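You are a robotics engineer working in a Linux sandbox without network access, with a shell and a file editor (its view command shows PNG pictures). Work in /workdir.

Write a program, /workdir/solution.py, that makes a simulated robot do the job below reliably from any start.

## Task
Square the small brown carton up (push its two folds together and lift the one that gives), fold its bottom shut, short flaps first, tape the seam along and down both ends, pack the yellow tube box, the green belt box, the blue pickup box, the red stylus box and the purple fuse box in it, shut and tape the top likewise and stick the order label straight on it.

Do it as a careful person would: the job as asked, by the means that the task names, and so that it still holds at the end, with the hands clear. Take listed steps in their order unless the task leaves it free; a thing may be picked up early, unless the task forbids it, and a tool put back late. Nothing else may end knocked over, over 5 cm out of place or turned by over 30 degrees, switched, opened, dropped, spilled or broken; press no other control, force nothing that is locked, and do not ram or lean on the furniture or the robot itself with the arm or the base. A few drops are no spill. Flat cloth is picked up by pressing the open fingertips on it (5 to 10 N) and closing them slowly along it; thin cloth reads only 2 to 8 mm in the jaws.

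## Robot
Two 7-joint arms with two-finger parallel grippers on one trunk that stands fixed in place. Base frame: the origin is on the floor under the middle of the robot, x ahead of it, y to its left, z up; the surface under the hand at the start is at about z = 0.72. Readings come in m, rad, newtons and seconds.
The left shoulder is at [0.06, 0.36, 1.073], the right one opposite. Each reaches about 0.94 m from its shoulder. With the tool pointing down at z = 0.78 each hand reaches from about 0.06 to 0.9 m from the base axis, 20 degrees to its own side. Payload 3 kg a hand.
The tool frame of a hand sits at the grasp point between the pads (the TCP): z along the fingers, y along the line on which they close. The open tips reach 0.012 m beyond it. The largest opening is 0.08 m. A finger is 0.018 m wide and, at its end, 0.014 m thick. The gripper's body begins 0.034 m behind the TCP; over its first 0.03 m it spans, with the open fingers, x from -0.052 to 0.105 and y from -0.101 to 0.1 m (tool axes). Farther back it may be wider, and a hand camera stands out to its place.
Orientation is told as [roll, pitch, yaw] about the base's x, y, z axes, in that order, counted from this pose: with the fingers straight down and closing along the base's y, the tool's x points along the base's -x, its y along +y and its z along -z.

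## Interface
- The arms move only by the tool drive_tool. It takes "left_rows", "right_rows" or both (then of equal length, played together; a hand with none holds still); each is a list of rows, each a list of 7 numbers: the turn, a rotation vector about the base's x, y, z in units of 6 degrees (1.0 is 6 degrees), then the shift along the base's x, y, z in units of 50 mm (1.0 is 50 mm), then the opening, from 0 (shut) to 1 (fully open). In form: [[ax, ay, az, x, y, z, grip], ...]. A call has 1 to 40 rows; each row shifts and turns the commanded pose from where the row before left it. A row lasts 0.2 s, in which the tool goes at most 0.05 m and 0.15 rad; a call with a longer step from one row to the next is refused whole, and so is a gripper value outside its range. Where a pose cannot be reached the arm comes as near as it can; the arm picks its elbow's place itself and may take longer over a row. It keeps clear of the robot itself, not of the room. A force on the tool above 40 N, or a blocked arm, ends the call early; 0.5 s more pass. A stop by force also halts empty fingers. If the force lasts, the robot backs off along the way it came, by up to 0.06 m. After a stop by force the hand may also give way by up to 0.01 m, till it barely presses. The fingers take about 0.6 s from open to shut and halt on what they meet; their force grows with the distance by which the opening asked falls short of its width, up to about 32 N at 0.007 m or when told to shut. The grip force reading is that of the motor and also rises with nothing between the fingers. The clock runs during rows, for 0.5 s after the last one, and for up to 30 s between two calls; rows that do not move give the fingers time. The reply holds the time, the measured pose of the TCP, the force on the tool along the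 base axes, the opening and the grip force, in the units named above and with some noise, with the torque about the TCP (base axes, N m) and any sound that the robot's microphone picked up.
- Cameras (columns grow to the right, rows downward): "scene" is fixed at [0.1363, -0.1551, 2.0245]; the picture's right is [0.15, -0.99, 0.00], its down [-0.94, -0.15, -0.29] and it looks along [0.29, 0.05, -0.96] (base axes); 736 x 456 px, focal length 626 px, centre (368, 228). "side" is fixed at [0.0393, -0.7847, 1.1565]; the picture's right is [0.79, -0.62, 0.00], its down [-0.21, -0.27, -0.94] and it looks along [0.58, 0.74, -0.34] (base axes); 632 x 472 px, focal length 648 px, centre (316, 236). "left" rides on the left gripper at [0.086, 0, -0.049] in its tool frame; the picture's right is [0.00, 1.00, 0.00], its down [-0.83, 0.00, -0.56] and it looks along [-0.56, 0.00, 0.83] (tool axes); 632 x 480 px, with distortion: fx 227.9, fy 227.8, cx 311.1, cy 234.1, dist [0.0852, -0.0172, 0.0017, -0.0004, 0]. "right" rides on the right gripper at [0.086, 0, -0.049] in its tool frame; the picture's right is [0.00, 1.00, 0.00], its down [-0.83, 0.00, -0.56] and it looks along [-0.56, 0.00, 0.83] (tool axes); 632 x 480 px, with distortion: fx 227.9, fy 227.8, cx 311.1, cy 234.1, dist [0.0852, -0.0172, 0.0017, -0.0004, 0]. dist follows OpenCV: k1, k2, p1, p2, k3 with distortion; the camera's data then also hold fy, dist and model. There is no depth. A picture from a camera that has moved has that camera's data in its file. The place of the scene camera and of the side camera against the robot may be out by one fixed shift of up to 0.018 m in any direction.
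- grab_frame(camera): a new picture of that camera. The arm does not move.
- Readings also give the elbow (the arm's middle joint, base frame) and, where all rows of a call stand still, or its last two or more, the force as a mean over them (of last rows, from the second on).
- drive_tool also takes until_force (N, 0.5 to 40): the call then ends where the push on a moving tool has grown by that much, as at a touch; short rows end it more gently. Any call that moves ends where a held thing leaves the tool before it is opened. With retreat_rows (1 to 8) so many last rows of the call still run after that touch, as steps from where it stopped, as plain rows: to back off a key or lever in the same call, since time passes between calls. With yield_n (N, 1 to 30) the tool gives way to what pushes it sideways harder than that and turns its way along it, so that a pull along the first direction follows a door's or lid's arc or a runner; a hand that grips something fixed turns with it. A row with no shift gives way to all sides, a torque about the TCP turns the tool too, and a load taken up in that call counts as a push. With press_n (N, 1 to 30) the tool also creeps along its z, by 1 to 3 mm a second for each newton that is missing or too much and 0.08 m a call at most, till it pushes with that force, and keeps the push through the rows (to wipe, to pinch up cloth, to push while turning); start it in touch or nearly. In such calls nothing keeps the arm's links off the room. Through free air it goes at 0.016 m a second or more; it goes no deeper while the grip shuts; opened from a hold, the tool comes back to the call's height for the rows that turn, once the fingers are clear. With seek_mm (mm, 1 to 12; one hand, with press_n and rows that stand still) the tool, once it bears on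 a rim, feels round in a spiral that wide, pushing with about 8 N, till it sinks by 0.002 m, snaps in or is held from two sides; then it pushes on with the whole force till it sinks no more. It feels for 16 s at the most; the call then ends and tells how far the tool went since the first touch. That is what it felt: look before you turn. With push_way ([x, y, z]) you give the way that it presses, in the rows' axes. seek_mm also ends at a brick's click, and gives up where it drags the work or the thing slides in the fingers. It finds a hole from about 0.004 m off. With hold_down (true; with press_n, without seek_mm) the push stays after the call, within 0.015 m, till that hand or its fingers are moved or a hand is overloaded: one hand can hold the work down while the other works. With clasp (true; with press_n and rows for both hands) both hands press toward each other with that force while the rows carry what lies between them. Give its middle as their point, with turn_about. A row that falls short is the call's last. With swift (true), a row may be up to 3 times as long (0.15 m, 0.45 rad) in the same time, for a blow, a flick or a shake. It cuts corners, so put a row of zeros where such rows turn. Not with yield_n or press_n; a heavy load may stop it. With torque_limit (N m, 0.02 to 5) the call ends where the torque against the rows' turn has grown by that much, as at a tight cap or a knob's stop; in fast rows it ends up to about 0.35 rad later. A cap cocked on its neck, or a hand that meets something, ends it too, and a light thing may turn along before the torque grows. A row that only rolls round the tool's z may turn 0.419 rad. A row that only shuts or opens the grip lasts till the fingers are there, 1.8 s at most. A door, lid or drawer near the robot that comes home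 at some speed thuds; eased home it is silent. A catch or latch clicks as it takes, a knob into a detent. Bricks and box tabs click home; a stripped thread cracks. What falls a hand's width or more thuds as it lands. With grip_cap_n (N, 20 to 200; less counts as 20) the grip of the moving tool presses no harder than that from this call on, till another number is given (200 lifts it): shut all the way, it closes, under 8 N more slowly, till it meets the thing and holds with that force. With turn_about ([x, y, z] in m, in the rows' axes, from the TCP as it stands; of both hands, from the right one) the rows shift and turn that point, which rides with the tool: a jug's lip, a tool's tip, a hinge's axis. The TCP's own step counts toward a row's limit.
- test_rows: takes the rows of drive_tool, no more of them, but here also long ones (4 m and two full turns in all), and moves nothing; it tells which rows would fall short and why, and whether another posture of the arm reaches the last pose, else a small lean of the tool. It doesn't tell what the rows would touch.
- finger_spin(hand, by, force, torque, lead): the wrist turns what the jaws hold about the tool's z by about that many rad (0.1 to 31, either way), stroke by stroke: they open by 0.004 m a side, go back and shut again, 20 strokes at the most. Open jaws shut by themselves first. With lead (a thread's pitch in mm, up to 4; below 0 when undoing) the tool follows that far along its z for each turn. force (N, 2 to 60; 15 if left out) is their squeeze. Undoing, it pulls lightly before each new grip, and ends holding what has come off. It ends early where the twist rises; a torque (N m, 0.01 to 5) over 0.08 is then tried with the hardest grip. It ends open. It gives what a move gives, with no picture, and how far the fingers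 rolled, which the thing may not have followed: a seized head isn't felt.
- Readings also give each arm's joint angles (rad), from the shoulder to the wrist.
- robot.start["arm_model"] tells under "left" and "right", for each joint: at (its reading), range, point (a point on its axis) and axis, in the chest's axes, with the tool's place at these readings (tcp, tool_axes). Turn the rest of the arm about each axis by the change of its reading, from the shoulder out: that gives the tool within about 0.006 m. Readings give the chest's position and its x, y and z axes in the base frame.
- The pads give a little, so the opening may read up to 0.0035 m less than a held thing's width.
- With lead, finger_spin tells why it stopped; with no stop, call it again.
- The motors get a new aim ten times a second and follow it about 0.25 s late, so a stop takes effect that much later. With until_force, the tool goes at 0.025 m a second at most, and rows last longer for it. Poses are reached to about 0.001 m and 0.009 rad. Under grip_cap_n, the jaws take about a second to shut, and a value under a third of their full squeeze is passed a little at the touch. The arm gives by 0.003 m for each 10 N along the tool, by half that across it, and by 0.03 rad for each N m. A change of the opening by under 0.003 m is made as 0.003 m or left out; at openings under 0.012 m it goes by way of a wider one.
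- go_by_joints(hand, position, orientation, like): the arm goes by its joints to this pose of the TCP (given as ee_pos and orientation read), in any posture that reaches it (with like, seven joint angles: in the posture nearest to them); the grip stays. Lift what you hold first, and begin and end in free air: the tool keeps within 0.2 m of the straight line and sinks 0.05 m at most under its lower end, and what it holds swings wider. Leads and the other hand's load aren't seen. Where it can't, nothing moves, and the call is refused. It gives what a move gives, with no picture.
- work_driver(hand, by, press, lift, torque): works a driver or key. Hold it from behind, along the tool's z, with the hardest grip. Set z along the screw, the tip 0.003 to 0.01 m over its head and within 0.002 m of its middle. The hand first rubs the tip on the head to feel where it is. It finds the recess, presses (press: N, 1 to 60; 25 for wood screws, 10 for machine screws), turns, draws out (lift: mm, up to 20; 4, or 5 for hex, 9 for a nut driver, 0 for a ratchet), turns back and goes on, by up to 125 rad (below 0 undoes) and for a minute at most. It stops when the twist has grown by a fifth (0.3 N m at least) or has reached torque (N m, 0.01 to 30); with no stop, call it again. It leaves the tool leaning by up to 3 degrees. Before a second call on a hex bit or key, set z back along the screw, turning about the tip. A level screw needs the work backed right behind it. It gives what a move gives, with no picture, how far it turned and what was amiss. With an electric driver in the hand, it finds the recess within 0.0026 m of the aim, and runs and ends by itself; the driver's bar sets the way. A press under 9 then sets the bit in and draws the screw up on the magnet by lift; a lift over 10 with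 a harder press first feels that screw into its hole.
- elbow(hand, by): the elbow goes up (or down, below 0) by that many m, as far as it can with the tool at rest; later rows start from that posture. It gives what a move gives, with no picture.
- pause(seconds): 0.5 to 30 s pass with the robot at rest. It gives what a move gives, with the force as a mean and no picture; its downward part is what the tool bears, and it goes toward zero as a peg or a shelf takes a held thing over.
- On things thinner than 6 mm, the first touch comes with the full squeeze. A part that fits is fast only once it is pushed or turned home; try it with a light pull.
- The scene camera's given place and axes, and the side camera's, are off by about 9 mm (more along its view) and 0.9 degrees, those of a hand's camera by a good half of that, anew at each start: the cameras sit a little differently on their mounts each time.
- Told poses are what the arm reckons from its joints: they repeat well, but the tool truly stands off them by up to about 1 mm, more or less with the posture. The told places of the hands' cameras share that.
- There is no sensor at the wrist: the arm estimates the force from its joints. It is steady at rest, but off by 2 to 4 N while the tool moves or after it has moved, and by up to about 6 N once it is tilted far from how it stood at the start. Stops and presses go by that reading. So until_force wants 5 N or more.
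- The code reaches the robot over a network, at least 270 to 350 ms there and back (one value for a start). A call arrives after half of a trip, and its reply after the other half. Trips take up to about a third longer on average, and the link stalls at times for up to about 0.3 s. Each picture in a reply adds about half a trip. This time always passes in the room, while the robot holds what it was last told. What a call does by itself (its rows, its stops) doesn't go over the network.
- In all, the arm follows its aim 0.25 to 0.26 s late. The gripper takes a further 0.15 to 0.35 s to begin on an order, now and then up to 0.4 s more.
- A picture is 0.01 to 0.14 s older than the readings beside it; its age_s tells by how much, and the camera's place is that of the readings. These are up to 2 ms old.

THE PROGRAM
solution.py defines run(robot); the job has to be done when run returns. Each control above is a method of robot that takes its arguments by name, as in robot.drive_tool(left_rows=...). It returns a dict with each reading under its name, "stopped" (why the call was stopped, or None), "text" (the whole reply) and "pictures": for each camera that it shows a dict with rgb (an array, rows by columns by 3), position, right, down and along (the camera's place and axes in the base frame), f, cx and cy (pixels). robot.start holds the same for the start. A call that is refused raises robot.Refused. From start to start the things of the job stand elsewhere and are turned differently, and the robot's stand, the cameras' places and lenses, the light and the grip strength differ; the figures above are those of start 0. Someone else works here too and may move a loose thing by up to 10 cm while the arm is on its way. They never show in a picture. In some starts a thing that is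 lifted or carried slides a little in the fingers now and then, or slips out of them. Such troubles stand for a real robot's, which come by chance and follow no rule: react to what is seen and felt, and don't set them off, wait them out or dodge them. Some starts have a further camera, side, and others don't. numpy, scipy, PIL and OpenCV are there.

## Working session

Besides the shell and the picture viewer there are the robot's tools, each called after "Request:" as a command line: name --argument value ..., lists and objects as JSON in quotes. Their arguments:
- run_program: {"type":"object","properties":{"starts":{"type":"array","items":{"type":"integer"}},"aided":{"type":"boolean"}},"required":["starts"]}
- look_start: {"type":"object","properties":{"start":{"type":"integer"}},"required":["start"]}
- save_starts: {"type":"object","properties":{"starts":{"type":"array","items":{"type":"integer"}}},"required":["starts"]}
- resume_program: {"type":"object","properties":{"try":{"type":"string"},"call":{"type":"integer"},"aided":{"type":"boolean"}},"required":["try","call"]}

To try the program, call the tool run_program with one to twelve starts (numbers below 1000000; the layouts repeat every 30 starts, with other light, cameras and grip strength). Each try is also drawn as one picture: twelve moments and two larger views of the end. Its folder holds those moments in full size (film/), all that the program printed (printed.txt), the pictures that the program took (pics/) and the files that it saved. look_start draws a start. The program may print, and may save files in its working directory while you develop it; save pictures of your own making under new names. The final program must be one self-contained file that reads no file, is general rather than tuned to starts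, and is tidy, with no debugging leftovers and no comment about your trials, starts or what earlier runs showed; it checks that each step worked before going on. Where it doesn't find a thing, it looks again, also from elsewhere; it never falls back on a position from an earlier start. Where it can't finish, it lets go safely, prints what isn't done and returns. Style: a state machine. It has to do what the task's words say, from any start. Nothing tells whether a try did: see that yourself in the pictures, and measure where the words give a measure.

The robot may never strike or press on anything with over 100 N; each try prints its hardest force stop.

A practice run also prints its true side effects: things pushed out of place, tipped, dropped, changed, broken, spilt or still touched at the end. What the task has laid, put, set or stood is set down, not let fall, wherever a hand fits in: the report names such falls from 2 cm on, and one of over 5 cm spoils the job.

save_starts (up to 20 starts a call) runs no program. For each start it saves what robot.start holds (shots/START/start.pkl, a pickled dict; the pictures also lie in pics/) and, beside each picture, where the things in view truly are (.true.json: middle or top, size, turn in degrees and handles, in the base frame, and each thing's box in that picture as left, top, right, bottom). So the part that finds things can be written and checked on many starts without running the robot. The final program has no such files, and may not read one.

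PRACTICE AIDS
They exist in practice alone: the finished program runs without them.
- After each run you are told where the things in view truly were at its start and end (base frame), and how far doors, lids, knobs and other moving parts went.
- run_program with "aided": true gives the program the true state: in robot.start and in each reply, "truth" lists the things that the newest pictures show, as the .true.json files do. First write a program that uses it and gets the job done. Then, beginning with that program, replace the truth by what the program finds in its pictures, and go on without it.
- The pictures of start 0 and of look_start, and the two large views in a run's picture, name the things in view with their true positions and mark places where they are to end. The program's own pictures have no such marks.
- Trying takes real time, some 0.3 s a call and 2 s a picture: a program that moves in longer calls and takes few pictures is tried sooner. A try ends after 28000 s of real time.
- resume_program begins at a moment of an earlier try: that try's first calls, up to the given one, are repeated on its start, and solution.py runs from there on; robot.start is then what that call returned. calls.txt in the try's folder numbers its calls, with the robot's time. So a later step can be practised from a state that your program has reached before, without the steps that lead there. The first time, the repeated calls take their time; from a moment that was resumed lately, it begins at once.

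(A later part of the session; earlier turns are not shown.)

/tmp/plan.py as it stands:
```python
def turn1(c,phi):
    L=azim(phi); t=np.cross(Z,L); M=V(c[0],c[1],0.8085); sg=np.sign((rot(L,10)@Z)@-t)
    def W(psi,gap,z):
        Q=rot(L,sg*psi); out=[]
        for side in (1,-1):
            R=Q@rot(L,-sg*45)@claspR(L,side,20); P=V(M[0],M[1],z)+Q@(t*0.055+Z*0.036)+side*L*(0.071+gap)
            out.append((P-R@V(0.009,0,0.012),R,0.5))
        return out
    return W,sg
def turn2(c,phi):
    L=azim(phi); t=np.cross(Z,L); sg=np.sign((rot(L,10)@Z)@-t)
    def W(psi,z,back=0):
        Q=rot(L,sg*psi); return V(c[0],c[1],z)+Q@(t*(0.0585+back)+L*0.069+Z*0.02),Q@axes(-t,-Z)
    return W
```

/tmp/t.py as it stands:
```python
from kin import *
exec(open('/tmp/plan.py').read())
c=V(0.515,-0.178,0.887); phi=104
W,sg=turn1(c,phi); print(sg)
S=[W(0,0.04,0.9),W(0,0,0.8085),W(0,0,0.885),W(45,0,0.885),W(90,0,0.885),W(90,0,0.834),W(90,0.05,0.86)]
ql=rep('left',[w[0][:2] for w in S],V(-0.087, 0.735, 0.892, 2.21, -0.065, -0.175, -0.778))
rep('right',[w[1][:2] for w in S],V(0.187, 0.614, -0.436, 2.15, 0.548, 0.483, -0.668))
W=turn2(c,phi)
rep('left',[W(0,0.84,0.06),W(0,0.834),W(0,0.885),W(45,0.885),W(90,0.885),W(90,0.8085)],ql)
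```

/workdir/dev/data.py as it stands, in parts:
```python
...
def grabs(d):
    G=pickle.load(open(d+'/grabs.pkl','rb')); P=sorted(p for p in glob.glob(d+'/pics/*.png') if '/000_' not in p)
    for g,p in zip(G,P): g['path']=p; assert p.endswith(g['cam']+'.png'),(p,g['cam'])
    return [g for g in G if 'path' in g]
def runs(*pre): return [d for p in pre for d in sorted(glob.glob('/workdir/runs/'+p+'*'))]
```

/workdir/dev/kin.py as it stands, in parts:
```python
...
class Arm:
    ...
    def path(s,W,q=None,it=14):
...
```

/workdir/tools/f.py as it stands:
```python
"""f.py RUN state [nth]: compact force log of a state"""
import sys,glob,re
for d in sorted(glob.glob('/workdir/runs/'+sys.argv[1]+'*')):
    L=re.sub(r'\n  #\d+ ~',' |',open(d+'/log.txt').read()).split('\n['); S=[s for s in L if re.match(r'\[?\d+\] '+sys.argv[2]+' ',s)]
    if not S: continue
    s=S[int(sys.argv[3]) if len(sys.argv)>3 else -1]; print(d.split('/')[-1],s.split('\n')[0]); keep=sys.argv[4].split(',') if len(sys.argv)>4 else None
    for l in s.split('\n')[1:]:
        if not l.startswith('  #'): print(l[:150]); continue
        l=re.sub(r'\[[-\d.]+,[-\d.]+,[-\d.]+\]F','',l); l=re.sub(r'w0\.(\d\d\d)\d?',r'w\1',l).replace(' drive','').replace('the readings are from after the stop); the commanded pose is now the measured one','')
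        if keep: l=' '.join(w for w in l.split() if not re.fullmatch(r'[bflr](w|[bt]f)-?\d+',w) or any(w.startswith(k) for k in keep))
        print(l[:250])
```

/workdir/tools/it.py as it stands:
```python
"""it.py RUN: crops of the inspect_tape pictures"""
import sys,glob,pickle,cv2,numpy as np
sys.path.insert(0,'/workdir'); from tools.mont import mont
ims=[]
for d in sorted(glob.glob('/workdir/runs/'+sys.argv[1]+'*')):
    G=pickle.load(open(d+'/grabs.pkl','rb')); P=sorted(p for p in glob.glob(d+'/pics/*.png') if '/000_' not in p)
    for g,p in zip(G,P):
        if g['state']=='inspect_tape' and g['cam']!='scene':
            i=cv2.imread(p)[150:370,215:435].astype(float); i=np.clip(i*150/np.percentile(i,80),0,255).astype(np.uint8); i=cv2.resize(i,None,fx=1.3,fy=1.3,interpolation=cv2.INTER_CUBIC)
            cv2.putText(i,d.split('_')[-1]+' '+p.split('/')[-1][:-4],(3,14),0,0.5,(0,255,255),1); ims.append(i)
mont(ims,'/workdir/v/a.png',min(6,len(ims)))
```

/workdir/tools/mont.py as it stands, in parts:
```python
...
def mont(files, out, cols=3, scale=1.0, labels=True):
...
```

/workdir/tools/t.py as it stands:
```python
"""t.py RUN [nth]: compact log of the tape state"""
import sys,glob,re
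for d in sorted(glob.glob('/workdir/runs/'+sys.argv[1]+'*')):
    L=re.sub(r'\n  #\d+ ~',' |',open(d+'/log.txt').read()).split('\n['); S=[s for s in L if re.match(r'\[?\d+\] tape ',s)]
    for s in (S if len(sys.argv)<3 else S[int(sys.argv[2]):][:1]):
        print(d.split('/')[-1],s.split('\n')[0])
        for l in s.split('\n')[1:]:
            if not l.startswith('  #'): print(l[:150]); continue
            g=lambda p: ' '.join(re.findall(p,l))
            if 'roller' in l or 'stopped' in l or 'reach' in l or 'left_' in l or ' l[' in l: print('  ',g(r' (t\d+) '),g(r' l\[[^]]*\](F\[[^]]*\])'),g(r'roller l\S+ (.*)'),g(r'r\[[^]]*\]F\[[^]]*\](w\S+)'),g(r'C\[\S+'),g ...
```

Request:
run_program --starts '[1,3,6,4,17,23,58]' --aided true

```text
start 1: the program ran to its end; ended at 280 s after 106 calls; force stops 0; side effects: none; picture: runs/061_start1/film.png
truly, at the start (base frame, m): small brown carton middle [0.635, 0.118, 0.732], turned -90.0 degrees; yellow tube box middle [0.857, 0.286, 0.742], turned 63.0 degrees; small brown carton inside top [0.598, 0.117, 0.801], turned -90.0 degrees; green belt box middle [0.705, 0.305, 0.741], turned -90.0 degrees; blue pickup box middle [0.538, 0.398, 0.745], turned 97.0 degrees; red stylus box middle [0.62, 0.27, 0.743], turned -90.0 degrees; purple fuse box middle [0.562, 0.3, 0.741], turned -116.0 degrees; order label middle [0.723, -0.208, 0.805], turned -90.0 degrees; small brown carton back bottom flap middle [0.557, -0.017, 0.74], turned to 0.0 degrees (shut 90.0, open 0.0); small brown carton right bottom flap middle [0.561, -0.05, 0.734], turned to -0.0 degrees (shut 90.0, open 0.0); small brown carton back wall middle [0.635, -0.017, 0.74], turned to 178.0 degrees (shut 90.0, open 0.0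); small brown carton front bottom flap middle [0.557, 0.118, 0.732], turned to 0.0 degrees (shut 90.0, open 0.0); small brown carton left bottom flap middle [0.561, 0.15, 0.738], turned to 0.0 degrees (shut 90.0, open 0.0); packing job board middle [0.66, 0.0, 0.725], turned -90.0 degrees; small brown carton back top flap middle [0.713, -0.017, 0.74], turned to 0.0 degrees (shut 90.0, open 0.0); small brown carton left wall middle [0.635, 0.15, 0.738], turned to 2.0 degrees (shut 90.0, open 0.0)
truly, at the end (base frame, m): small brown carton middle [0.609, -0.048, 0.775], turned 177.0 degrees; yellow tube box middle [0.857, 0.286, 0.742], turned 64.0 degrees; small brown carton inside top [0.613, 0.021, 0.738], turned 177.0 degrees; green belt box middle [0.705, 0.305, 0.741], turned -90.0 degrees; blue pickup box middle [0.538, 0.399, 0.745], turned 95.0 degrees; red stylus box middle [0.62, 0.27, 0.743], turned -90.0 degrees; purple fuse box middle [0.562, 0.3, 0.741], turned -116.0 degrees; order label middle [0.723, -0.208, 0.805], turned -90.0 degrees; small brown carton back top flap middle [0.613, 0.125, 0.822], turned to -82.7 degrees (shut 90.0, open 0.0); small brown carton front top flap middle [0.607, -0.082, 0.823], turned to -82.4 degrees (shut 90.0, open 0.0); small brown carton right top flap middle [0.508, 0.028, 0.849], turned to 0.0 degrees (shut 90.0, open 0.0); small brown carton left top flap middle [0.712, 0.016, 0.849], turned to 0.0 degrees (shut 90.0, open 0.0); small brown carton back wall middle [0.611, 0.091, 0.775], turned to 92.9 degrees (shut 90.0, open 0.0); red tape gun middle [0.657, -0.338, 0.759], turned -180.0 degrees; small brown carton right wall middle [0.508, 0.028, 0.775], turned to 87.1 degrees (shut 90.0, open 0.0); label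 feeder middle [0.761, -0.208, 0.767], turned -90.0 degrees
truly, parts that move: small brown carton back bottom flap turns from 90 (shut) to 0 (open) degrees: 0 at the start, -1.5 to 90.2 on the way, 90.2 at the end; small brown carton right bottom flap turns from 90 (shut) to 0 (open) degrees: -0 at the start, -0 to 90 on the way, 89.9 at the end; small brown carton back wall turns from 90 (shut) to 0 (open) degrees: 178 at the start, 54.9 to 178 on the way, 92.9 at the end; small brown carton front bottom flap turns from 90 (shut) to 0 (open) degrees: 0 at the start, -0.8 to 90.4 on the way, 90.2 at the end; small brown carton left bottom flap turns from 90 (shut) to 0 (open) degrees: 0 at the start, 0 to 90 on the way, 89.9 at the end; small brown carton back top flap turns from 90 (shut) to 0 (open) degrees: 0 at the start, -100.6 to 2.7 on the way, -82.7 at the end; small brown carton left wall turns from 90 (shut) to 0 (open) degrees: 2 at the start, 2 to 125.1 on the way, 87.1 at the end; small brown carton left top flap turns from 90 (shut) to 0 (open) degrees: 0 at the start, 0 to 0 on the way, 0 at the end
In 'pack': there is no way to take the yellow tube box
In 'pack': there is no way to take the yellow tube box
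In 'pack': there is no way to take the yellow tube box
stop at pack there is no way to take the yellow tube box

start 3: the program ran to its end; ended at 613 s after 245 calls; force stops 0; side effects: sc carton front top is still touched; picture: runs/061_start3/film.png
truly, at the start (base frame, m): small brown carton middle [0.435, 0.068, 0.732], turned -90.0 degrees; yellow tube box middle [0.585, 0.255, 0.747], turned -90.0 degrees; small brown carton inside top [0.398, 0.067, 0.801], turned -90.0 degrees; green belt box middle [0.505, 0.255, 0.741], turned -90.0 degrees; blue pickup box middle [0.366, 0.329, 0.747], turned 95.0 degrees; red stylus box middle [0.651, 0.192, 0.733], turned 96.0 degrees; purple fuse box middle [0.34, 0.255, 0.741], turned -90.0 degrees; order label middle [0.523, -0.258, 0.805], turned -90.0 degrees; small brown carton back wall middle [0.435, -0.067, 0.74], turned to 178.0 degrees (shut 90.0, open 0.0); small brown carton back bottom flap middle [0.357, -0.067, 0.74], turned to 0.0 degrees (shut 90.0, open 0.0); small brown carton back top flap middle [0.513, -0.067, 0.74], turned to 0.0 degrees (shut 90.0, open 0.0); packing job board middle [0.46, -0.05, 0.725], turned -90.0 degrees; small brown carton front bottom flap middle [0.357, 0.068, 0.732], turned to 0.0 degrees (shut 90.0, open 0.0); small brown carton left wall middle [0.435, 0.1, 0.738], turned to 2.0 degrees (shut 90.0, open 0.0); small brown carton left bottom flap middle [0.361, 0.1, 0.738], turned to 0.0 degrees (shut 90.0, open 0.0); small brown carton front top flap middle [0.513, 0.068, 0.732], turned to 0.0 degrees (shut 90.0, open 0.0)
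truly, at the end (base frame, m): small brown carton middle [0.422, 0.021, 0.775], turned -150.0 degrees; yellow tube box middle [0.424, 0.111, 0.754], turned 31.0 degrees; small brown carton inside top [0.388, 0.081, 0.738], turned -150.0 degrees; green belt box middle [0.418, 0.118, 0.782], turned 31.0 degrees; blue pickup box middle [0.334, 0.054, 0.754], turned 29.0 degrees; red stylus box middle [0.38, 0.061, 0.746], turned -60.0 degrees; purple fuse box middle [0.331, 0.065, 0.782], turned -150.0 degrees; order label middle [0.523, -0.258, 0.805], turned -90.0 degrees; small brown carton left top flap middle [0.445, 0.111, 0.814], turned to 90.0 degrees (shut 90.0, open 0.0); small brown carton front top flap middle [0.405, 0.051, 0.818], turned to 90.3 degrees (shut 90.0, open 0.0); small brown carton right top flap middle [0.326, 0.048, 0.814], turned to 90.0 degrees (shut 90.0, open 0.0); small brown carton back top flap middle [0.351, 0.133, 0.852], turned to 10.2 degrees (shut 90.0, open 0.0); small brown carton left wall middle [0.474, 0.13, 0.775], turned to 87.2 degrees (shut 90.0, open 0.0); small brown carton left bottom flap middle [0.445, 0.111, 0.735], turned to 89.7 degrees (shut 90.0, open 0.0); small brown carton right wall middle [0.297, 0.029, 0.775], turned to 87.2 degrees (shut 90.0, open 0.0); small brown carton front bottom flap middle [0.405, 0.051, 0.732], turned to 90.0 degrees (shut 90.0, open 0.0)
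truly, parts that move: small brown carton back wall turns from 90 (shut) to 0 (open) degrees: 178 at the start, 55.6 to 178 on the way, 92.8 at the end; small brown carton back bottom flap turns from 90 (shut) to 0 (open) degrees: 0 at the start, -1.5 to 90.3 on the way, 90 at the end; small brown carton back top flap turns from 90 (shut) to 0 (open) degrees: 0 at the start, -100.9 to 90.3 on the way, 10.2 at the end; small brown carton front bottom flap turns from 90 (shut) to 0 (open) degrees: 0 at the start, 0 to 90.4 on the way, 90 at the end; small brown carton left wall turns from 90 (shut) to 0 (open) degrees: 2 at the start, 2 to 124.4 on the way, 87.2 at the end; small brown carton left bottom flap turns from 90 (shut) to 0 (open) degrees: 0 at the start, 0 to 90.5 on the way, 89.7 at the end; small brown carton front top flap turns from 90 (shut) to 0 (open) degrees: 0 at the start, -99.7 to 90.3 on the way, 90.3 at the end; small brown carton left top flap turns from 90 (shut) to 0 (open) degrees: 0 at the start, 0 to 96.6 on the way, 90 at the end
In 'tape': stopped in row 6 (right hand): the arm was blocked; the commanded pose is now the measured one
In 'tape': stopped in row 5 (right hand): the held thing left the tool; the commanded pose is now the measured one
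In 'tape': stopped in row 6 (right hand): the held thing left the tool; the commanded pose is now the measured one
stop at fold_long a pose was out of reach

start 6: the program ran to its end; ended at 301 s after 107 calls; force stops 1, the hardest at 40 N; side effects: none; picture: runs/061_start6/film.png
truly, at the start (base frame, m): small brown carton middle [0.635, -0.082, 0.732], turned -90.0 degrees; yellow tube box middle [0.854, 0.085, 0.742], turned 112.0 degrees; small brown carton inside top [0.598, -0.083, 0.801], turned -90.0 degrees; green belt box middle [0.705, 0.105, 0.741], turned -90.0 degrees; blue pickup box middle [0.819, 0.2, 0.745], turned 20.0 degrees; red stylus box middle [0.62, 0.07, 0.743], turned -90.0 degrees; purple fuse box middle [0.554, 0.093, 0.741], turned 40.0 degrees; order label middle [0.723, -0.408, 0.805], turned -90.0 degrees; small brown carton back wall middle [0.635, -0.217, 0.74], turned to 178.0 degrees (shut 90.0, open 0.0); small brown carton back bottom flap middle [0.557, -0.217, 0.74], turned to 0.0 degrees (shut 90.0, open 0.0); small brown carton right bottom flap middle [0.561, -0.25, 0.734], turned to -0.0 degrees (shut 90.0, open 0.0); small brown carton back top flap middle [0.713, -0.217, 0.74], turned to 0.0 degrees (shut 90.0, open 0.0); packing job board middle [0.66, -0.2, 0.725], turned -90.0 degrees; small brown carton front bottom flap middle [0.557, -0.082, 0.732], turned to 0.0 degrees (shut 90.0, open 0.0); small brown carton left wall middle [0.635, -0.05, 0.738], turned to 2.0 degrees (shut 90.0, open 0.0); small brown carton front top flap middle [0.713, -0.082, 0.732], turned to 0.0 degrees (shut 90.0, open 0.0)
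truly, at the end (base frame, m): small brown carton middle [0.611, -0.189, 0.775], turned 179.0 degrees; yellow tube box middle [0.855, 0.085, 0.742], turned 111.0 degrees; small brown carton inside top [0.612, -0.12, 0.738], turned 179.0 degrees; green belt box middle [0.705, 0.105, 0.741], turned -90.0 degrees; blue pickup box middle [0.819, 0.201, 0.745], turned 20.0 degrees; red stylus box middle [0.62, 0.07, 0.743], turned -90.0 degrees; purple fuse box middle [0.554, 0.093, 0.741], turned 40.0 degrees; order label middle [0.723, -0.408, 0.805], turned -90.0 degrees; small brown carton back top flap middle [0.607, -0.016, 0.823], turned to -82.3 degrees (shut 90.0, open 0.0); small brown carton front top flap middle [0.61, -0.223, 0.823], turned to -82.3 degrees (shut 90.0, open 0.0); small brown carton left top flap middle [0.71, -0.121, 0.849], turned to 0.0 degrees (shut 90.0, open 0.0); small brown carton right top flap middle [0.507, -0.118, 0.849], turned to 0.2 degrees (shut 90.0, open 0.0); small brown carton back wall middle [0.606, -0.05, 0.775], turned to 92.9 degrees (shut 90.0, open 0.0); label feeder middle [0.761, -0.408, 0.767], turned -90.0 degrees; small brown carton left wall middle [0.71, -0.121, 0.775], turned to 87.1 degrees (shut 90.0, open 0.0); small brown carton right wall middle [0.507, -0.118, 0.775], turned to 87.1 degrees (shut 90.0, open 0.0)
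truly, parts that move: small brown carton back wall turns from 90 (shut) to 0 (open) degrees: 178 at the start, 52.2 to 178 on the way, 92.9 at the end; small brown carton back bottom flap turns from 90 (shut) to 0 (open) degrees: 0 at the start, -1.5 to 90.3 on the way, 90.3 at the end; small brown carton right bottom flap turns from 90 (shut) to 0 (open) degrees: -0 at the start, -0 to 90.4 on the way, 90 at the end; small brown carton back top flap turns from 90 (shut) to 0 (open) degrees: 0 at the start, -99.9 to 2.2 on the way, -82.3 at the end; small brown carton front bottom flap turns from 90 (shut) to 0 (open) degrees: 0 at the start, 0 to 90.4 on the way, 90.3 at the end; small brown carton left wall turns from 90 (shut) to 0 (open) degrees: 2 at the start, 2 to 127.8 on the way, 87.1 at the end; small brown carton front top flap turns from 90 (shut) to 0 (open) degrees: 0 at the start, -100 to 1.8 on the way, -82.3 at the end; small brown carton left bottom flap turns from 90 (shut) to 0 (open) degrees: 0 at the start, 0 to 90 on the way, 89.9 at the end
In 'square': stopped in row 2 (right hand): the force on the tool passed its limit at 40 N (the readings are from after the stop); the commanded pose is now the measured one
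In 'pack': there is no way to take the yellow tube box
In 'pack': there is no way to take the yellow tube box
stop at pack there is no way to take the yellow tube box

start 4: the program ran to its end; ended at 586 s after 238 calls; force stops 0; side effects: none; picture: runs/061_start4/film.png
truly, at the start (base frame, m): small brown carton middle [0.602, -0.055, 0.732], turned -91.0 degrees; yellow tube box middle [0.735, 0.155, 0.747], turned -90.0 degrees; small brown carton inside top [0.565, -0.054, 0.801], turned -91.0 degrees; green belt box middle [0.655, 0.155, 0.741], turned -90.0 degrees; blue pickup box middle [0.614, 0.253, 0.744], turned -42.0 degrees; red stylus box middle [0.501, 0.077, 0.743], turned 102.0 degrees; purple fuse box middle [0.514, 0.135, 0.741], turned -13.0 degrees; order label middle [0.673, -0.358, 0.805], turned -90.0 degrees; small brown carton back bottom flap middle [0.523, -0.188, 0.74], turned to 0.0 degrees (shut 90.0, open 0.0); small brown carton right bottom flap middle [0.526, -0.221, 0.734], turned to -0.0 degrees (shut 90.0, open 0.0); small brown carton back wall middle [0.6, -0.189, 0.74], turned to 178.0 degrees (shut 90.0, open 0.0); small brown carton right wall middle [0.6, -0.222, 0.734], turned to 2.0 degrees (shut 90.0, open 0.0); packing job board middle [0.61, -0.15, 0.725], turned -90.0 degrees; small brown carton front bottom flap middle [0.525, -0.053, 0.732], turned to 0.0 degrees (shut 90.0, open 0.0); small brown carton back top flap middle [0.678, -0.19, 0.74], turned to 0.0 degrees (shut 90.0, open 0.0); small brown carton right top flap middle [0.673, -0.223, 0.734], turned to -0.0 degrees (shut 90.0, open 0.0)
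truly, at the end (base frame, m): small brown carton middle [0.562, -0.135, 0.775], turned -172.0 degrees; yellow tube box middle [0.598, -0.051, 0.754], turned 9.0 degrees; small brown carton inside top [0.552, -0.066, 0.738], turned -172.0 degrees; green belt box middle [0.598, -0.05, 0.782], turned 9.0 degrees; blue pickup box middle [0.486, -0.072, 0.754], turned -173.0 degrees; red stylus box middle [0.537, -0.08, 0.746], turned -81.0 degrees; purple fuse box middle [0.489, -0.072, 0.782], turned -172.0 degrees; order label middle [0.548, -0.03, 0.821], turned -82.0 degrees; small brown carton back top flap middle [0.541, -0.033, 0.818], turned to 90.3 degrees (shut 90.0, open 0.0); small brown carton front top flap middle [0.557, -0.101, 0.818], turned to 90.3 degrees (shut 90.0, open 0.0); small brown carton back wall middle [0.536, 0.001, 0.775], turned to 92.9 degrees (shut 90.0, open 0.0); small brown carton left top flap middle [0.616, -0.059, 0.814], turned to 90.0 degrees (shut 90.0, open 0.0); small brown carton right top flap middle [0.482, -0.075, 0.814], turned to 90.0 degrees (shut 90.0, open 0.0); small brown carton left wall middle [0.65, -0.052, 0.775], turned to 87.1 degrees (shut 90.0, open 0.0); packing job board middle [0.61, -0.15, 0.725], turned -90.0 degrees; small brown carton right wall middle [0.448, -0.081, 0.775], turned to 87.1 degrees (shut 90.0, open 0.0)
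truly, parts that move: small brown carton back bottom flap turns from 90 (shut) to 0 (open) degrees: 0 at the start, -1.5 to 90.4 on the way, 90 at the end; small brown carton right bottom flap turns from 90 (shut) to 0 (open) degrees: -0 at the start, -0 to 91.4 on the way, 89.7 at the end; small brown carton back wall turns from 90 (shut) to 0 (open) degrees: 178 at the start, 56 to 178 on the way, 92.9 at the end; small brown carton right wall turns from 90 (shut) to 0 (open) degrees: 2 at the start, 2 to 124 on the way, 87.1 at the end; small brown carton front bottom flap turns from 90 (shut) to 0 (open) degrees: 0 at the start, 0 to 90.4 on the way, 90.1 at the end; small brown carton back top flap turns from 90 (shut) to 0 (open) degrees: 0 at the start, -101.5 to 90.4 on the way, 90.3 at the end; small brown carton right top flap turns from 90 (shut) to 0 (open) degrees: -0 at the start, -0 to 90.5 on the way, 90 at the end; small brown carton left bottom flap turns from 90 (shut) to 0 (open) degrees: 0 at the start, 0 to 91.2 on the way, 89.7 at the end
The carton is packed, taped and labelled.

start 17: the program ran to its end; ended at 605 s after 240 calls; force stops 2, the hardest at 40 N; side effects: none; picture: runs/061_start17/film.png
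truly, at the start (base frame, m): small brown carton middle [0.533, 0.059, 0.732], turned -90.0 degrees; yellow tube box middle [0.764, 0.254, 0.737], turned 95.0 degrees; small brown carton inside top [0.496, 0.059, 0.801], turned -90.0 degrees; green belt box middle [0.602, 0.246, 0.741], turned -90.0 degrees; blue pickup box middle [0.517, 0.291, 0.747], turned -90.0 degrees; red stylus box middle [0.518, 0.211, 0.743], turned -90.0 degrees; purple fuse box middle [0.449, 0.233, 0.741], turned -73.0 degrees; order label middle [0.621, -0.267, 0.805], turned -90.0 degrees; small brown carton back wall middle [0.533, -0.076, 0.74], turned to 178.0 degrees (shut 90.0, open 0.0); small brown carton back top flap middle [0.611, -0.076, 0.74], turned to 0.0 degrees (shut 90.0, open 0.0); small brown carton back bottom flap middle [0.456, -0.076, 0.74], turned to 0.0 degrees (shut 90.0, open 0.0); packing job board middle [0.558, -0.059, 0.725], turned -90.0 degrees; label feeder middle [0.659, -0.266, 0.767], turned -90.0 degrees; small brown carton front top flap middle [0.61, 0.059, 0.732], turned to 0.0 degrees (shut 90.0, open 0.0); small brown carton front bottom flap middle [0.455, 0.059, 0.732], turned to 0.0 degrees (shut 90.0, open 0.0); small brown carton left wall middle [0.533, 0.091, 0.738], turned to 2.0 degrees (shut 90.0, open 0.0)
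truly, at the end (base frame, m): small brown carton middle [0.524, -0.051, 0.775], turned -165.0 degrees; yellow tube box middle [0.551, 0.036, 0.754], turned -165.0 degrees; small brown carton inside top [0.506, 0.016, 0.738], turned -165.0 degrees; green belt box middle [0.549, 0.035, 0.782], turned 15.0 degrees; blue pickup box middle [0.449, 0.005, 0.754], turned -165.0 degrees; red stylus box middle [0.494, 0.0, 0.746], turned 105.0 degrees; purple fuse box middle [0.448, 0.005, 0.782], turned -165.0 degrees; order label middle [0.491, 0.05, 0.82], turned -75.0 degrees; small brown carton front top flap middle [0.515, -0.018, 0.818], turned to 90.3 degrees (shut 90.0, open 0.0); small brown carton back top flap middle [0.491, 0.048, 0.818], turned to 90.3 degrees (shut 90.0, open 0.0); small brown carton back wall middle [0.483, 0.082, 0.775], turned to 92.5 degrees (shut 90.0, open 0.0); small brown carton left top flap middle [0.569, 0.031, 0.814], turned to 90.0 degrees (shut 90.0, open 0.0); small brown carton right top flap middle [0.438, -0.001, 0.814], turned to 90.0 degrees (shut 90.0, open 0.0); packing job board middle [0.558, -0.059, 0.725], turned -90.0 degrees; small brown carton right wall middle [0.405, -0.011, 0.775], turned to 87.5 degrees (shut 90.0, open 0.0); small brown carton left wall middle [0.602, 0.042, 0.775], turned to 87.5 degrees (shut 90.0, open 0.0)
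truly, parts that move: small brown carton back wall turns from 90 (shut) to 0 (open) degrees: 178 at the start, 46.3 to 178 on the way, 92.5 at the end; small brown carton back top flap turns from 90 (shut) to 0 (open) degrees: 0 at the start, -100.4 to 90.3 on the way, 90.3 at the end; small brown carton back bottom flap turns from 90 (shut) to 0 (open) degrees: 0 at the start, -1.5 to 90.3 on the way, 90 at the end; small brown carton front top flap turns from 90 (shut) to 0 (open) degrees: 0 at the start, -101.1 to 90.4 on the way, 90.3 at the end; small brown carton front bottom flap turns from 90 (shut) to 0 (open) degrees: 0 at the start, -0.6 to 90.4 on the way, 90.1 at the end; small brown carton left wall turns from 90 (shut) to 0 (open) degrees: 2 at the start, 2 to 133.7 on the way, 87.5 at the end; small brown carton left bottom flap turns from 90 (shut) to 0 (open) degrees: 0 at the start, 0 to 90 on the way, 89.7 at the end; small brown carton left top flap turns from 90 (shut) to 0 (open) degrees: 0 at the start, 0 to 90.5 on the way, 90 at the end
In 'square': stopped in row 22 (left hand): the force on the tool passed its limit at 40 N (the readings are from after the stop); the commanded pose is now the measured one
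In 'square': stopped in row 4 (right hand): the force on the tool passed its limit at 40 N (the readings are from after the stop); the commanded pose is now the measured one
The carton is packed, taped and labelled.

start 23: the program ran to its end; ended at 643 s after 242 calls; force stops 0; side effects: sc carton back top is still touched; sc gun is still touched; picture: runs/061_start23/film.png
truly, at the start (base frame, m): small brown carton middle [0.435, 0.018, 0.732], turned -90.0 degrees; yellow tube box middle [0.585, 0.205, 0.747], turned -90.0 degrees; small brown carton inside top [0.398, 0.017, 0.801], turned -90.0 degrees; green belt box middle [0.505, 0.205, 0.741], turned -90.0 degrees; blue pickup box middle [0.325, 0.288, 0.747], turned 151.0 degrees; red stylus box middle [0.42, 0.17, 0.743], turned -90.0 degrees; purple fuse box middle [0.34, 0.205, 0.741], turned -90.0 degrees; order label middle [0.523, -0.308, 0.805], turned -90.0 degrees; carton leaflet middle [0.733, -0.1, 0.853], turned -90.0 degrees; label feeder middle [0.561, -0.308, 0.767], turned -90.0 degrees; small brown carton back top flap middle [0.513, -0.117, 0.74], turned to 0.0 degrees (shut 90.0, open 0.0); small brown carton right top flap middle [0.509, -0.15, 0.734], turned to -0.0 degrees (shut 90.0, open 0.0); small brown carton left top flap middle [0.509, 0.05, 0.738], turned to 0.0 degrees (shut 90.0, open 0.0); packing job board middle [0.46, -0.1, 0.725], turned -90.0 degrees; small brown carton back wall middle [0.435, -0.117, 0.74], turned to 178.0 degrees (shut 90.0, open 0.0); small brown carton left wall middle [0.435, 0.05, 0.738], turned to 2.0 degrees (shut 90.0, open 0.0)
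truly, at the end (base frame, m): small brown carton middle [0.432, -0.037, 0.775], turned -153.0 degrees; yellow tube box middle [0.439, 0.057, 0.754], turned 29.0 degrees; small brown carton inside top [0.4, 0.024, 0.738], turned -153.0 degrees; green belt box middle [0.432, 0.067, 0.782], turned 31.0 degrees; blue pickup box middle [0.345, 0.002, 0.754], turned 27.0 degrees; red stylus box middle [0.392, 0.009, 0.746], turned 116.0 degrees; purple fuse box middle [0.341, 0.012, 0.782], turned -152.0 degrees; order label middle [0.523, -0.308, 0.805], turned -90.0 degrees; small brown carton back top flap middle [0.379, 0.053, 0.818], turned to 90.3 degrees (shut 90.0, open 0.0); red tape gun middle [0.213, -0.073, 0.93], turned 29.0 degrees; small brown carton back wall middle [0.364, 0.083, 0.775], turned to 92.4 degrees (shut 90.0, open 0.0); small brown carton right top flap middle [0.337, -0.007, 0.814], turned to 90.0 degrees (shut 90.0, open 0.0); small brown carton left top flap middle [0.458, 0.053, 0.814], turned to 90.0 degrees (shut 90.0, open 0.0); small brown carton front top flap middle [0.416, -0.007, 0.818], turned to 90.3 degrees (shut 90.0, open 0.0); small brown carton back bottom flap middle [0.379, 0.053, 0.732], turned to 90.0 degrees (shut 90.0, open 0.0); small brown carton left wall middle [0.488, 0.07, 0.775], turned to 87.6 degrees (shut 90.0, open 0.0)
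truly, parts that move: small brown carton back top flap turns from 90 (shut) to 0 (open) degrees: 0 at the start, -100.6 to 90.4 on the way, 90.3 at the end; small brown carton right top flap turns from 90 (shut) to 0 (open) degrees: -0 at the start, -0 to 95.8 on the way, 90 at the end; small brown carton left top flap turns from 90 (shut) to 0 (open) degrees: 0 at the start, 0 to 95.6 on the way, 90 at the end; small brown carton back wall turns from 90 (shut) to 0 (open) degrees: 178 at the start, 54.9 to 178 on the way, 92.4 at the end; small brown carton left wall turns from 90 (shut) to 0 (open) degrees: 2 at the start, 2 to 125.1 on the way, 87.6 at the end; small brown carton left bottom flap turns from 90 (shut) to 0 (open) degrees: 0 at the start, 0 to 90.4 on the way, 89.6 at the end; small brown carton front top flap turns from 90 (shut) to 0 (open) degrees: 0 at the start, -100.4 to 90.4 on the way, 90.3 at the end; small brown carton front bottom flap turns from 90 (shut) to 0 (open) degrees: 0 at the start, -0.1 to 90.4 on the way, 90 at the end
In 'tape': stopped in row 6 (right hand): the arm was blocked; the commanded pose is now the measured one
While withdrawing: a pose was out of reach
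While withdrawing: a pose was out of reach
In 'fold_long': a pose was out of reach
While withdrawing: a pose was out of reach
In 'fold_long': a pose was out of reach
While withdrawing: a pose was out of reach
stop at tape a pose was out of reach

start 58: the program ran to its end; ended at 255 s after 98 calls; force stops 0; side effects: sc carton front bottom is still touched; picture: runs/061_start58/film.png
truly, at the start (base frame, m): small brown carton middle [0.635, -0.032, 0.732], turned -90.0 degrees; yellow tube box middle [0.785, 0.155, 0.747], turned -90.0 degrees; small brown carton inside top [0.598, -0.033, 0.801], turned -90.0 degrees; green belt box middle [0.863, 0.125, 0.736], turned -25.0 degrees; blue pickup box middle [0.507, 0.206, 0.747], turned 81.0 degrees; red stylus box middle [0.8, -0.042, 0.743], turned -170.0 degrees; purple fuse box middle [0.533, 0.119, 0.741], turned -109.0 degrees; order label middle [0.723, -0.358, 0.805], turned -90.0 degrees; small brown carton back bottom flap middle [0.557, -0.167, 0.74], turned to 0.0 degrees (shut 90.0, open 0.0); small brown carton right bottom flap middle [0.561, -0.2, 0.734], turned to -0.0 degrees (shut 90.0, open 0.0); small brown carton back wall middle [0.635, -0.167, 0.74], turned to 178.0 degrees (shut 90.0, open 0.0); small brown carton right wall middle [0.635, -0.2, 0.734], turned to 2.0 degrees (shut 90.0, open 0.0); small brown carton left wall middle [0.635, 0.0, 0.738], turned to 2.0 degrees (shut 90.0, open 0.0); packing job board middle [0.66, -0.15, 0.725], turned -90.0 degrees; small brown carton back top flap middle [0.713, -0.167, 0.74], turned to 0.0 degrees (shut 90.0, open 0.0); small brown carton left bottom flap middle [0.561, 0.0, 0.738], turned to 0.0 degrees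 (shut 90.0, open 0.0)
truly, at the end (base frame, m): small brown carton middle [0.575, -0.118, 0.844], turned -11.0 degrees; yellow tube box middle [0.785, 0.155, 0.747], turned -90.0 degrees; small brown carton inside top [0.588, -0.049, 0.88], turned -11.0 degrees; green belt box middle [0.864, 0.125, 0.736], turned -25.0 degrees; blue pickup box middle [0.507, 0.206, 0.747], turned 81.0 degrees; red stylus box middle [0.74, 0.31, 0.733], turned -90.0 degrees; purple fuse box middle [0.533, 0.119, 0.741], turned -110.0 degrees; order label middle [0.723, -0.358, 0.805], turned -90.0 degrees; small brown carton right bottom flap middle [0.657, -0.06, 0.882], turned to 89.3 degrees (shut 90.0, open 0.0); small brown carton front bottom flap middle [0.581, -0.083, 0.888], turned to 87.3 degrees (shut 90.0, open 0.0); small brown carton back bottom flap middle [0.601, -0.008, 0.905], turned to 52.7 degrees (shut 90.0, open 0.0); small brown carton right wall middle [0.691, -0.069, 0.842], turned to 87.3 degrees (shut 90.0, open 0.0); small brown carton left bottom flap middle [0.524, -0.038, 0.882], turned to 89.6 degrees (shut 90.0, open 0.0); small brown carton back wall middle [0.606, 0.017, 0.841], turned to 92.7 degrees (shut 90.0, open 0.0); small brown carton right top flap middle [0.69, -0.071, 0.769], turned to 0.0 degrees (shut 90.0, open 0.0); small brown carton left wall middle [0.49, -0.031, 0.842], turned to 87.3 degrees (shut 90.0, open 0.0)
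truly, parts that move: small brown carton back bottom flap turns from 90 (shut) to 0 (open) degrees: 0 at the start, -1.4 to 90.3 on the way, 52.7 at the end; small brown carton right bottom flap turns from 90 (shut) to 0 (open) degrees: -0 at the start, -0 to 90.5 on the way, 89.3 at the end; small brown carton back wall turns from 90 (shut) to 0 (open) degrees: 178 at the start, 55.3 to 178 on the way, 92.7 at the end; small brown carton right wall turns from 90 (shut) to 0 (open) degrees: 2 at the start, 2 to 124.7 on the way, 87.3 at the end; small brown carton left wall turns from 90 (shut) to 0 (open) degrees: 2 at the start, 2 to 124.7 on the way, 87.3 at the end; small brown carton back top flap turns from 90 (shut) to 0 (open) degrees: 0 at the start, 0 to 12.5 on the way, 11.7 at the end; small brown carton left bottom flap turns from 90 (shut) to 0 (open) degrees: 0 at the start, 0 to 90.4 on the way, 89.6 at the end; small brown carton front bottom flap turns from 90 (shut) to 0 (open) degrees: 0 at the start, 0 to 90.3 on the way, 87.3 at the end
In 'tape': stopped in row 5 (right hand): the held thing left the tool; the commanded pose is now the measured one
In 'fold_long': the long flaps are not shut
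In 'tape': the gun's handle is not between the fingers
stop at fold_long a pose was out of reach
```

```bash
cd /workdir; python3 tools/t.py 061_start58 | cut -c1-170 | head -60; python3 tools/it.py 061
```

```text
061_start58 10] tape t=139 inverted 0.602 -0.063 y89.0 s3 [90 90 90 90]
   t153  n-2.3 u51.5 Fn0.1 Fz-3.6 Tz-0.03 gun[29,-18,16] w0.0219 C[0.598,-0.133,0.841]y-1t90   
   t156   w0.0 C[0.598,-0.133,0.841]y-1t90 thud  stopped in row 5 (right hand): the held thing left the tool; the co 
  TROUBLE stopped in row 5 (right hand): the held thing left the tool; the commanded pose is now the measured one
   t160 F[0,1,1]   C[0.596,-0.13,0.841]y-2t90   
061_start58 15] tape t=213 inverted 0.595 -0.057 y85.0 s3 [90 90 90 90]
  TROUBLE the gun's handle is not between the fingers
   t232 F[1,1,1]   C[0.573,-0.129,0.841]y-11t90   
```

View /workdir/v/a.png

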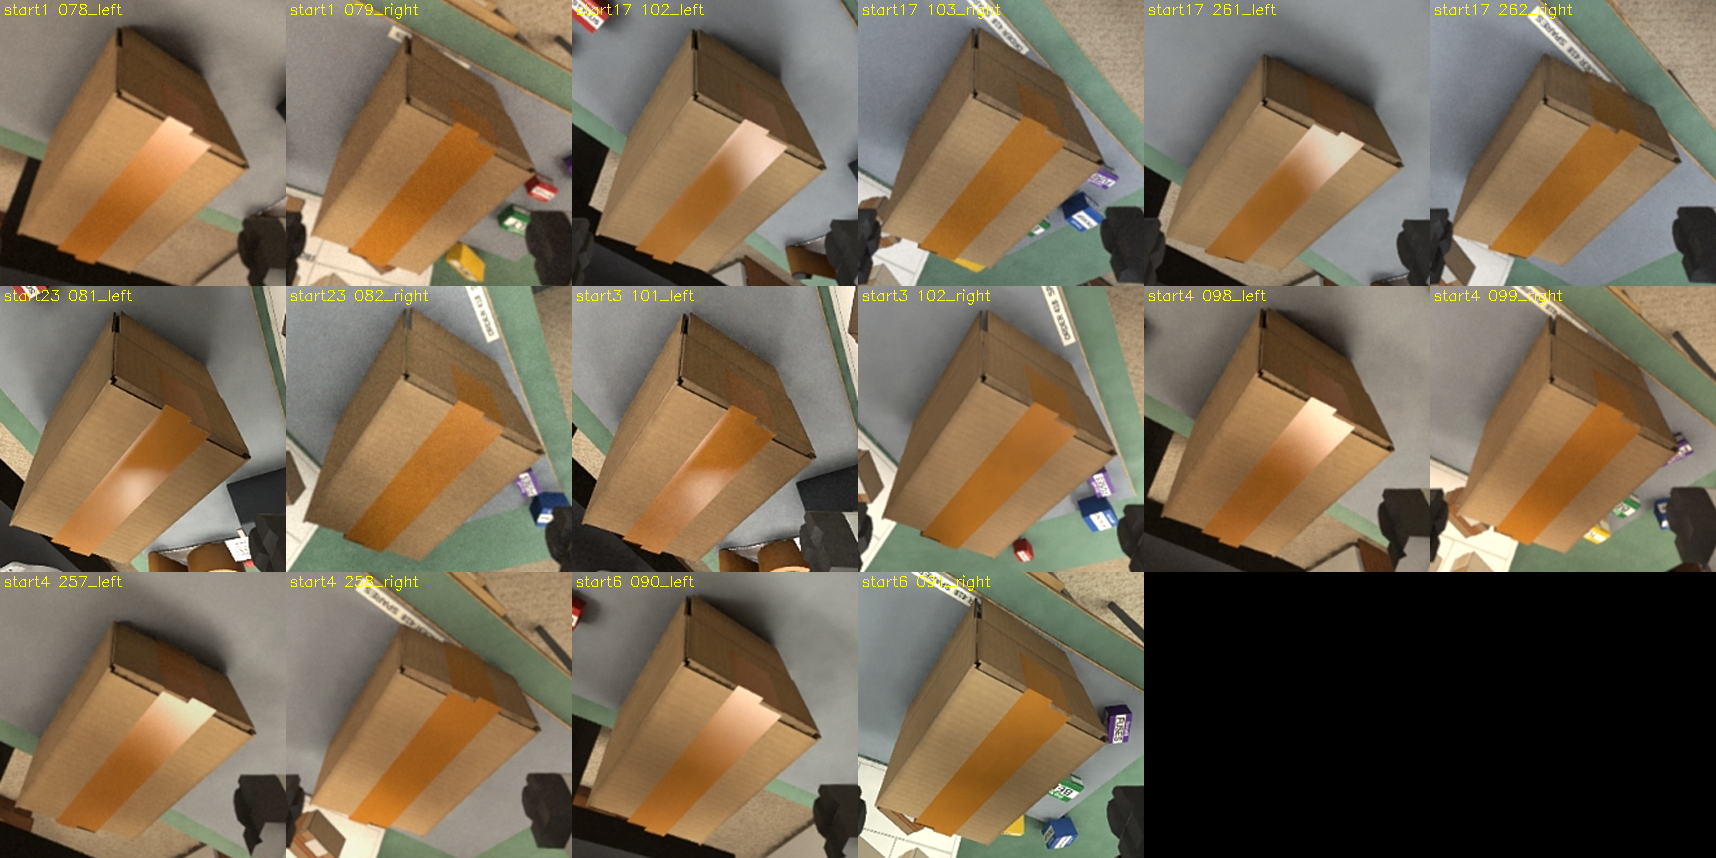

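```bash
cd /workdir; python3 tools/f.py 061_start58 tape 0 | cut -c1-260 | head -30; python3 tools/t.py 061_start3 | cut -c1-200 | tail -48
```

```text
061_start58 10] tape t=139 inverted 0.602 -0.063 y89.0 s3 [90 90 90 90]
  #57 t142 r[-2,1,0]w079  C[0.598,-0.132,0.841]y-1t90 bbf90 bw93 fbf90 ftf1 lbf90 ltf0 lw87 rbf90 | re[0.3,0.5,1.0][-0.1,-0.1,-0.3]
  #59 t147 r[-2,1,2]w021  C[0.598,-0.132,0.841]y-1t90 bbf90 bw93 fbf90 lbf90 ltf0 lw87 | re[0.1,0.7,-0.3][-0.1,0.1,0.3]
  #60 t153 r[0,-1,-4]w021  C[0.598,-0.133,0.841]y-1t90 bbf90 bw93 fbf90 lbf90 ltf0 lw87 rbf90 | re[0.7,0.0,-0.1][-0.4,-0.5,0.4] roller l-221.3 n-2.3 u51.5 Fn0.1 Fz-3.6 Tz-0.03 gun[29,-18,16]
  #61 t156 r[0,1,0]w0.0 stopped in row 5 (right hand): the held thing left the tool; the commanded pose is now the measured one heard: thud C[0.598,-0.133,0.841]y-1t90 bbf88 bw93 fbf88 ftf1 lbf90 ltf0 lw87 rbf90
  TROUBLE stopped in row 5 (right hand): the held thing left the tool; the commanded pose is now the measured one
  #62 t160 l[0,1,1]w0.01  C[0.596,-0.13,0.841]y-2t90 bbf53 bw92 fbf53 lbf88 ltf0 lw88 rbf88 rw88 | le[-0.2,-2.5,6.1][-0.5,0.3,-0.5]
  #63 t165 r[0,-1,-2]w0.01  C[0.596,-0.13,0.841]y-2t90 bbf53 bw92 fbf53 lbf88 ltf0 lw88 rbf88 rw88 | re[-0.1,-0.5,-0.4][0.0,-0.1,0.0]
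061_start3 10] tape t=141 inverted 0.434 0.029 y122.0 s3 [90 90 90 90]
   t159  n-0.7 u52.0 Fn0.4 Fz-3.1 Tz0.03 gun[27,-17,15] w0.0219 C[0.468,-0.031,0.841]y32t90   
   t161  n-136.1 u41.3 Fn0.3 Fz0.2 Tz0.03 gun[27,-17,15] w0.0219 C[0.468,-0.031,0.841]y32t90   
  slide [ 27.1 -16.7  14. ] 63 63
   t166  n-108.0 u-34.9 Fn-3.9 Fz-3.8 Tz-0.83 gun[27,-18,15] w0.0223 C[0.468,-0.031,0.842]y32t90 rip   
   t171  n-49.9 u13.8 Fn-1.1 Fz2.9 Tz0.11 gun[28,-17,15] w0.0219 C[0.468,-0.031,0.841]y32t90 rip, rip   
   t178 F[1,1,15] n39.3 u13.4 Fn1.3 Fz8.4 Tz0.08 gun[27,-17,15] w0.0219 C[0.467,-0.031,0.841]y32t90 rip   
   t183  n123.5 u-11.0 Fn1.9 Fz-2.6 Tz0.12 gun[27,-17,16] w0.0219 C[0.467,-0.031,0.841]y32t90 rip   
   t187  n110.5 u-58.1 Fn4.5 Fz-2.4 Tz0.70 gun[29,-16,15] w0.0228 C[0.468,-0.031,0.841]y32t90 rip   
   t189  n118.4 u-62.3 Fn3.9 Fz-1.1 Tz0.21 gun[29,-15,15] w0.0228 C[0.468,-0.031,0.841]y32t90   
   t192  n159.1 u102.0 Fn-0.1 Fz-4.9 Tz0.11 gun[29,-17,14] w0.0219 C[0.467,-0.031,0.841]y32t90 snap   
   t195 F[-1,-2,-2] n-1.5 u52.8 Fn-0.2 Fz-3.2 Tz0.04 gun[29,-17,15] w0.0219 C[0.467,-0.031,0.841]y32t90   
   t197 F[0,-1,-2]   C[0.467,-0.031,0.841]y32t90   left hand out of reach, approached as far as the arm can: row 3 (row 3: joint 6, 7 at its end (1 is at the shoulder); shor
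   t203 F[0,0,-1]   C[0.467,-0.031,0.841]y32t90   
061_start3 26] tape t=455 upright 0.413 0.033 y115.0 s-3 [90 90 90 90]
   t471  n-1.1 u51.9 Fn0.9 Fz-3.8 Tz-0.17 gun[27,-17,15] w0.0219 C[0.446,-0.028,0.775]y-155t90   
   t473  n-136.7 u41.6 Fn2.5 Fz-2.7 Tz-0.01 gun[27,-17,15] w0.0219 C[0.446,-0.028,0.775]y-155t90   
  slide [ 27.4 -16.9  12.9] 198 198
   t476   w0.0219 C[0.446,-0.028,0.775]y-155t90  stopped in row 6 (right hand): the arm was blocked; the commanded p 
  TROUBLE stopped in row 6 (right hand): the arm was blocked; the commanded pose is now the measured one
   t495 F[1,1,1]   C[0.446,-0.029,0.775]y-155t90   
061_start3 29] tape t=522 upright 0.403 0.049 y117.0 s-3 [90 90 90 90]
   t533   w0.0 C[0.437,-0.011,0.775]y-153t90  stopped in row 5 (right hand): the held thing left the tool; the co 
  TROUBLE stopped in row 5 (right hand): the held thing left the tool; the commanded pose is now the measured one
   t538 F[1,0,2]   C[0.437,-0.012,0.775]y-153t90   
061_start3 32] tape t=566 upright 0.395 0.064 y119.0 s-3 [90 90 90 90]
   t578   w0.0 C[0.431,0.005,0.775]y-151t90  stopped in row 6 (right hand): the held thing left the tool; the co 
  TROUBLE stopped in row 6 (right hand): the held thing left the tool; the commanded pose is now the measured one
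   t583 F[1,0,1]   C[0.431,0.004,0.775]y-151t90   
```

```bash
cd /workdir; python3 - <<'E'
import pickle,sys,glob,cv2
sys.path.insert(0,'.')
from dev.data import *
from tools.mont import mont
ims=[]
for d in runs('061_start58','061_start3','061_start23'):
    for g in grabs(d):
        t=g['truth'].get('red tape gun')
        if g['state']=='tape' and g['cam']=='right':
            print(d[-7:],g['path'][-13:],g['n'],t['centre'],t['yaw'],t.get('tilt'),t['seen'])
            if ('58' in d or ('start3' in d and g['n']>190)):
                i=cv2.resize(cv2.imread(g['path']),None,fx=0.66,fy=0.66); cv2.putText(i,d[-4:]+g['path'][-13:],(3,14),0,0.5,(0,255,255),1); ims.append(i)
mont(ims,'v/a.png',4)
E
grep -n 'blocked' -B2 -A6 runs/061_start23/log.txt | cut -c1-330 | head -24; ls runs/061_start58
```

```text
start58 073_right.png 58 [0.661, -0.485, 0.759] 180.0 0 24
start58 106_right.png 85 [0.651, -0.283, 1.077] 44.0 91 60
_start3 075_right.png 59 [0.461, -0.385, 0.759] 180.0 0 24
_start3 081_right.png 63 [0.613, 0.141, 1.058] -145.0 89 63
_start3 226_right.png 194 [0.46, -0.386, 0.759] -180.0 0 152
_start3 230_right.png 198 [0.604, 0.121, 0.992] -153.0 90 198
_start3 248_right.png 215 [0.461, -0.386, 0.759] 180.0 0 203
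_start3 264_right.png 230 [0.473, -0.38, 0.759] -178.0 0 219
start23 056_right.png 43 [0.461, -0.435, 0.759] 180.0 0 12
start23 061_right.png 47 [0.612, 0.094, 1.059] -144.0 89 47
start23 220_right.png 189 [0.46, -0.438, 0.759] -180.0 0 59
start23 224_right.png 193 [0.613, 0.073, 0.992] -151.0 89 193
start23 266_right.png 231 [0.459, -0.436, 0.759] -180.0 0 200
start23 271_right.png 235 [0.585, 0.12, 0.992] -148.0 89 235
start23 278_right.png 242 [0.213, -0.073, 0.93] 29.0 90 242
268-  #192 ~ re[0.9,0.4,0.4][-0.1,-0.2,-0.2] roller l-0.5 n-136.5 u42.1 Fn0.1 Fz-5.6 Tz0.05 gun[27,-17,15]
269-  slide [ 27.2 -17.1  15.4] 193 193
270:  #194 t480 drive r[0.6002,0.0533,0.9358]F[0,3,-4]w0.0219 stopped in row 6 (right hand): the arm was blocked; the commanded pose is now the measured one C[0.454,-0.078,0.775]y-155t90 bbf90 btf88 bw92 ftf87 rbf90 rtf90 rw88
271:  TROUBLE stopped in row 6 (right hand): the arm was blocked; the commanded pose is now the measured one
272-  #195 t489 drive r[0.4879,-0.4184,0.8399]F[0,2,-5]w0.0219  C[0.454,-0.078,0.775]y-155t90 bbf90 btf88 bw92 ftf87 rbf90 rtf90 rw88
273-  #196 t494 drive r[0.4867,-0.4181,0.8062]F[0,1,-1]w0.0439  right hand out of reach, approached as far as the arm can: row 12 (row 12: joint 3, 5, 6 at its end (1 is at the shoulder); short by 0.008 m and 0.0 rad) C[0.454,-0.078,0.775]y-155t90 bbf90 btf88 bw92 ftf87 rbf90 rtf90 rw88
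274-  #197 t498 drive l[0.3497,-0.0515,1.0569]F[1,-2,0]w0.058  C[0.453,-0.079,0.775]y-155t90 btf31 bw92 ftf32 ltf88 rtf88 rw88
275-  #197 ~ le[1.4,-1.9,6.9][0.0,0.2,-0.2]
276-  #198 t500 drive r[0.4857,-0.4182,0.8135]F[0,2,-1]w0.054  right hand out of reach, approached as far as the arm can: row 3 (row 3: joint 3, 5, 6 at its end (1 is at the shoulder); short by 0.01 m and 0.0 rad) C[0.453,-0.079,0.775]y-155t90 btf31 bw92 ftf32 ltf88 rtf88 rw88
277-[26] assess t=500 upright 0.421 -0.017 y115.0 s-2 [90 90 90 90]
calls.txt
film
film.png
grabs.pkl
log.txt
pics
printed.txt
solution.py
states.pkl
```

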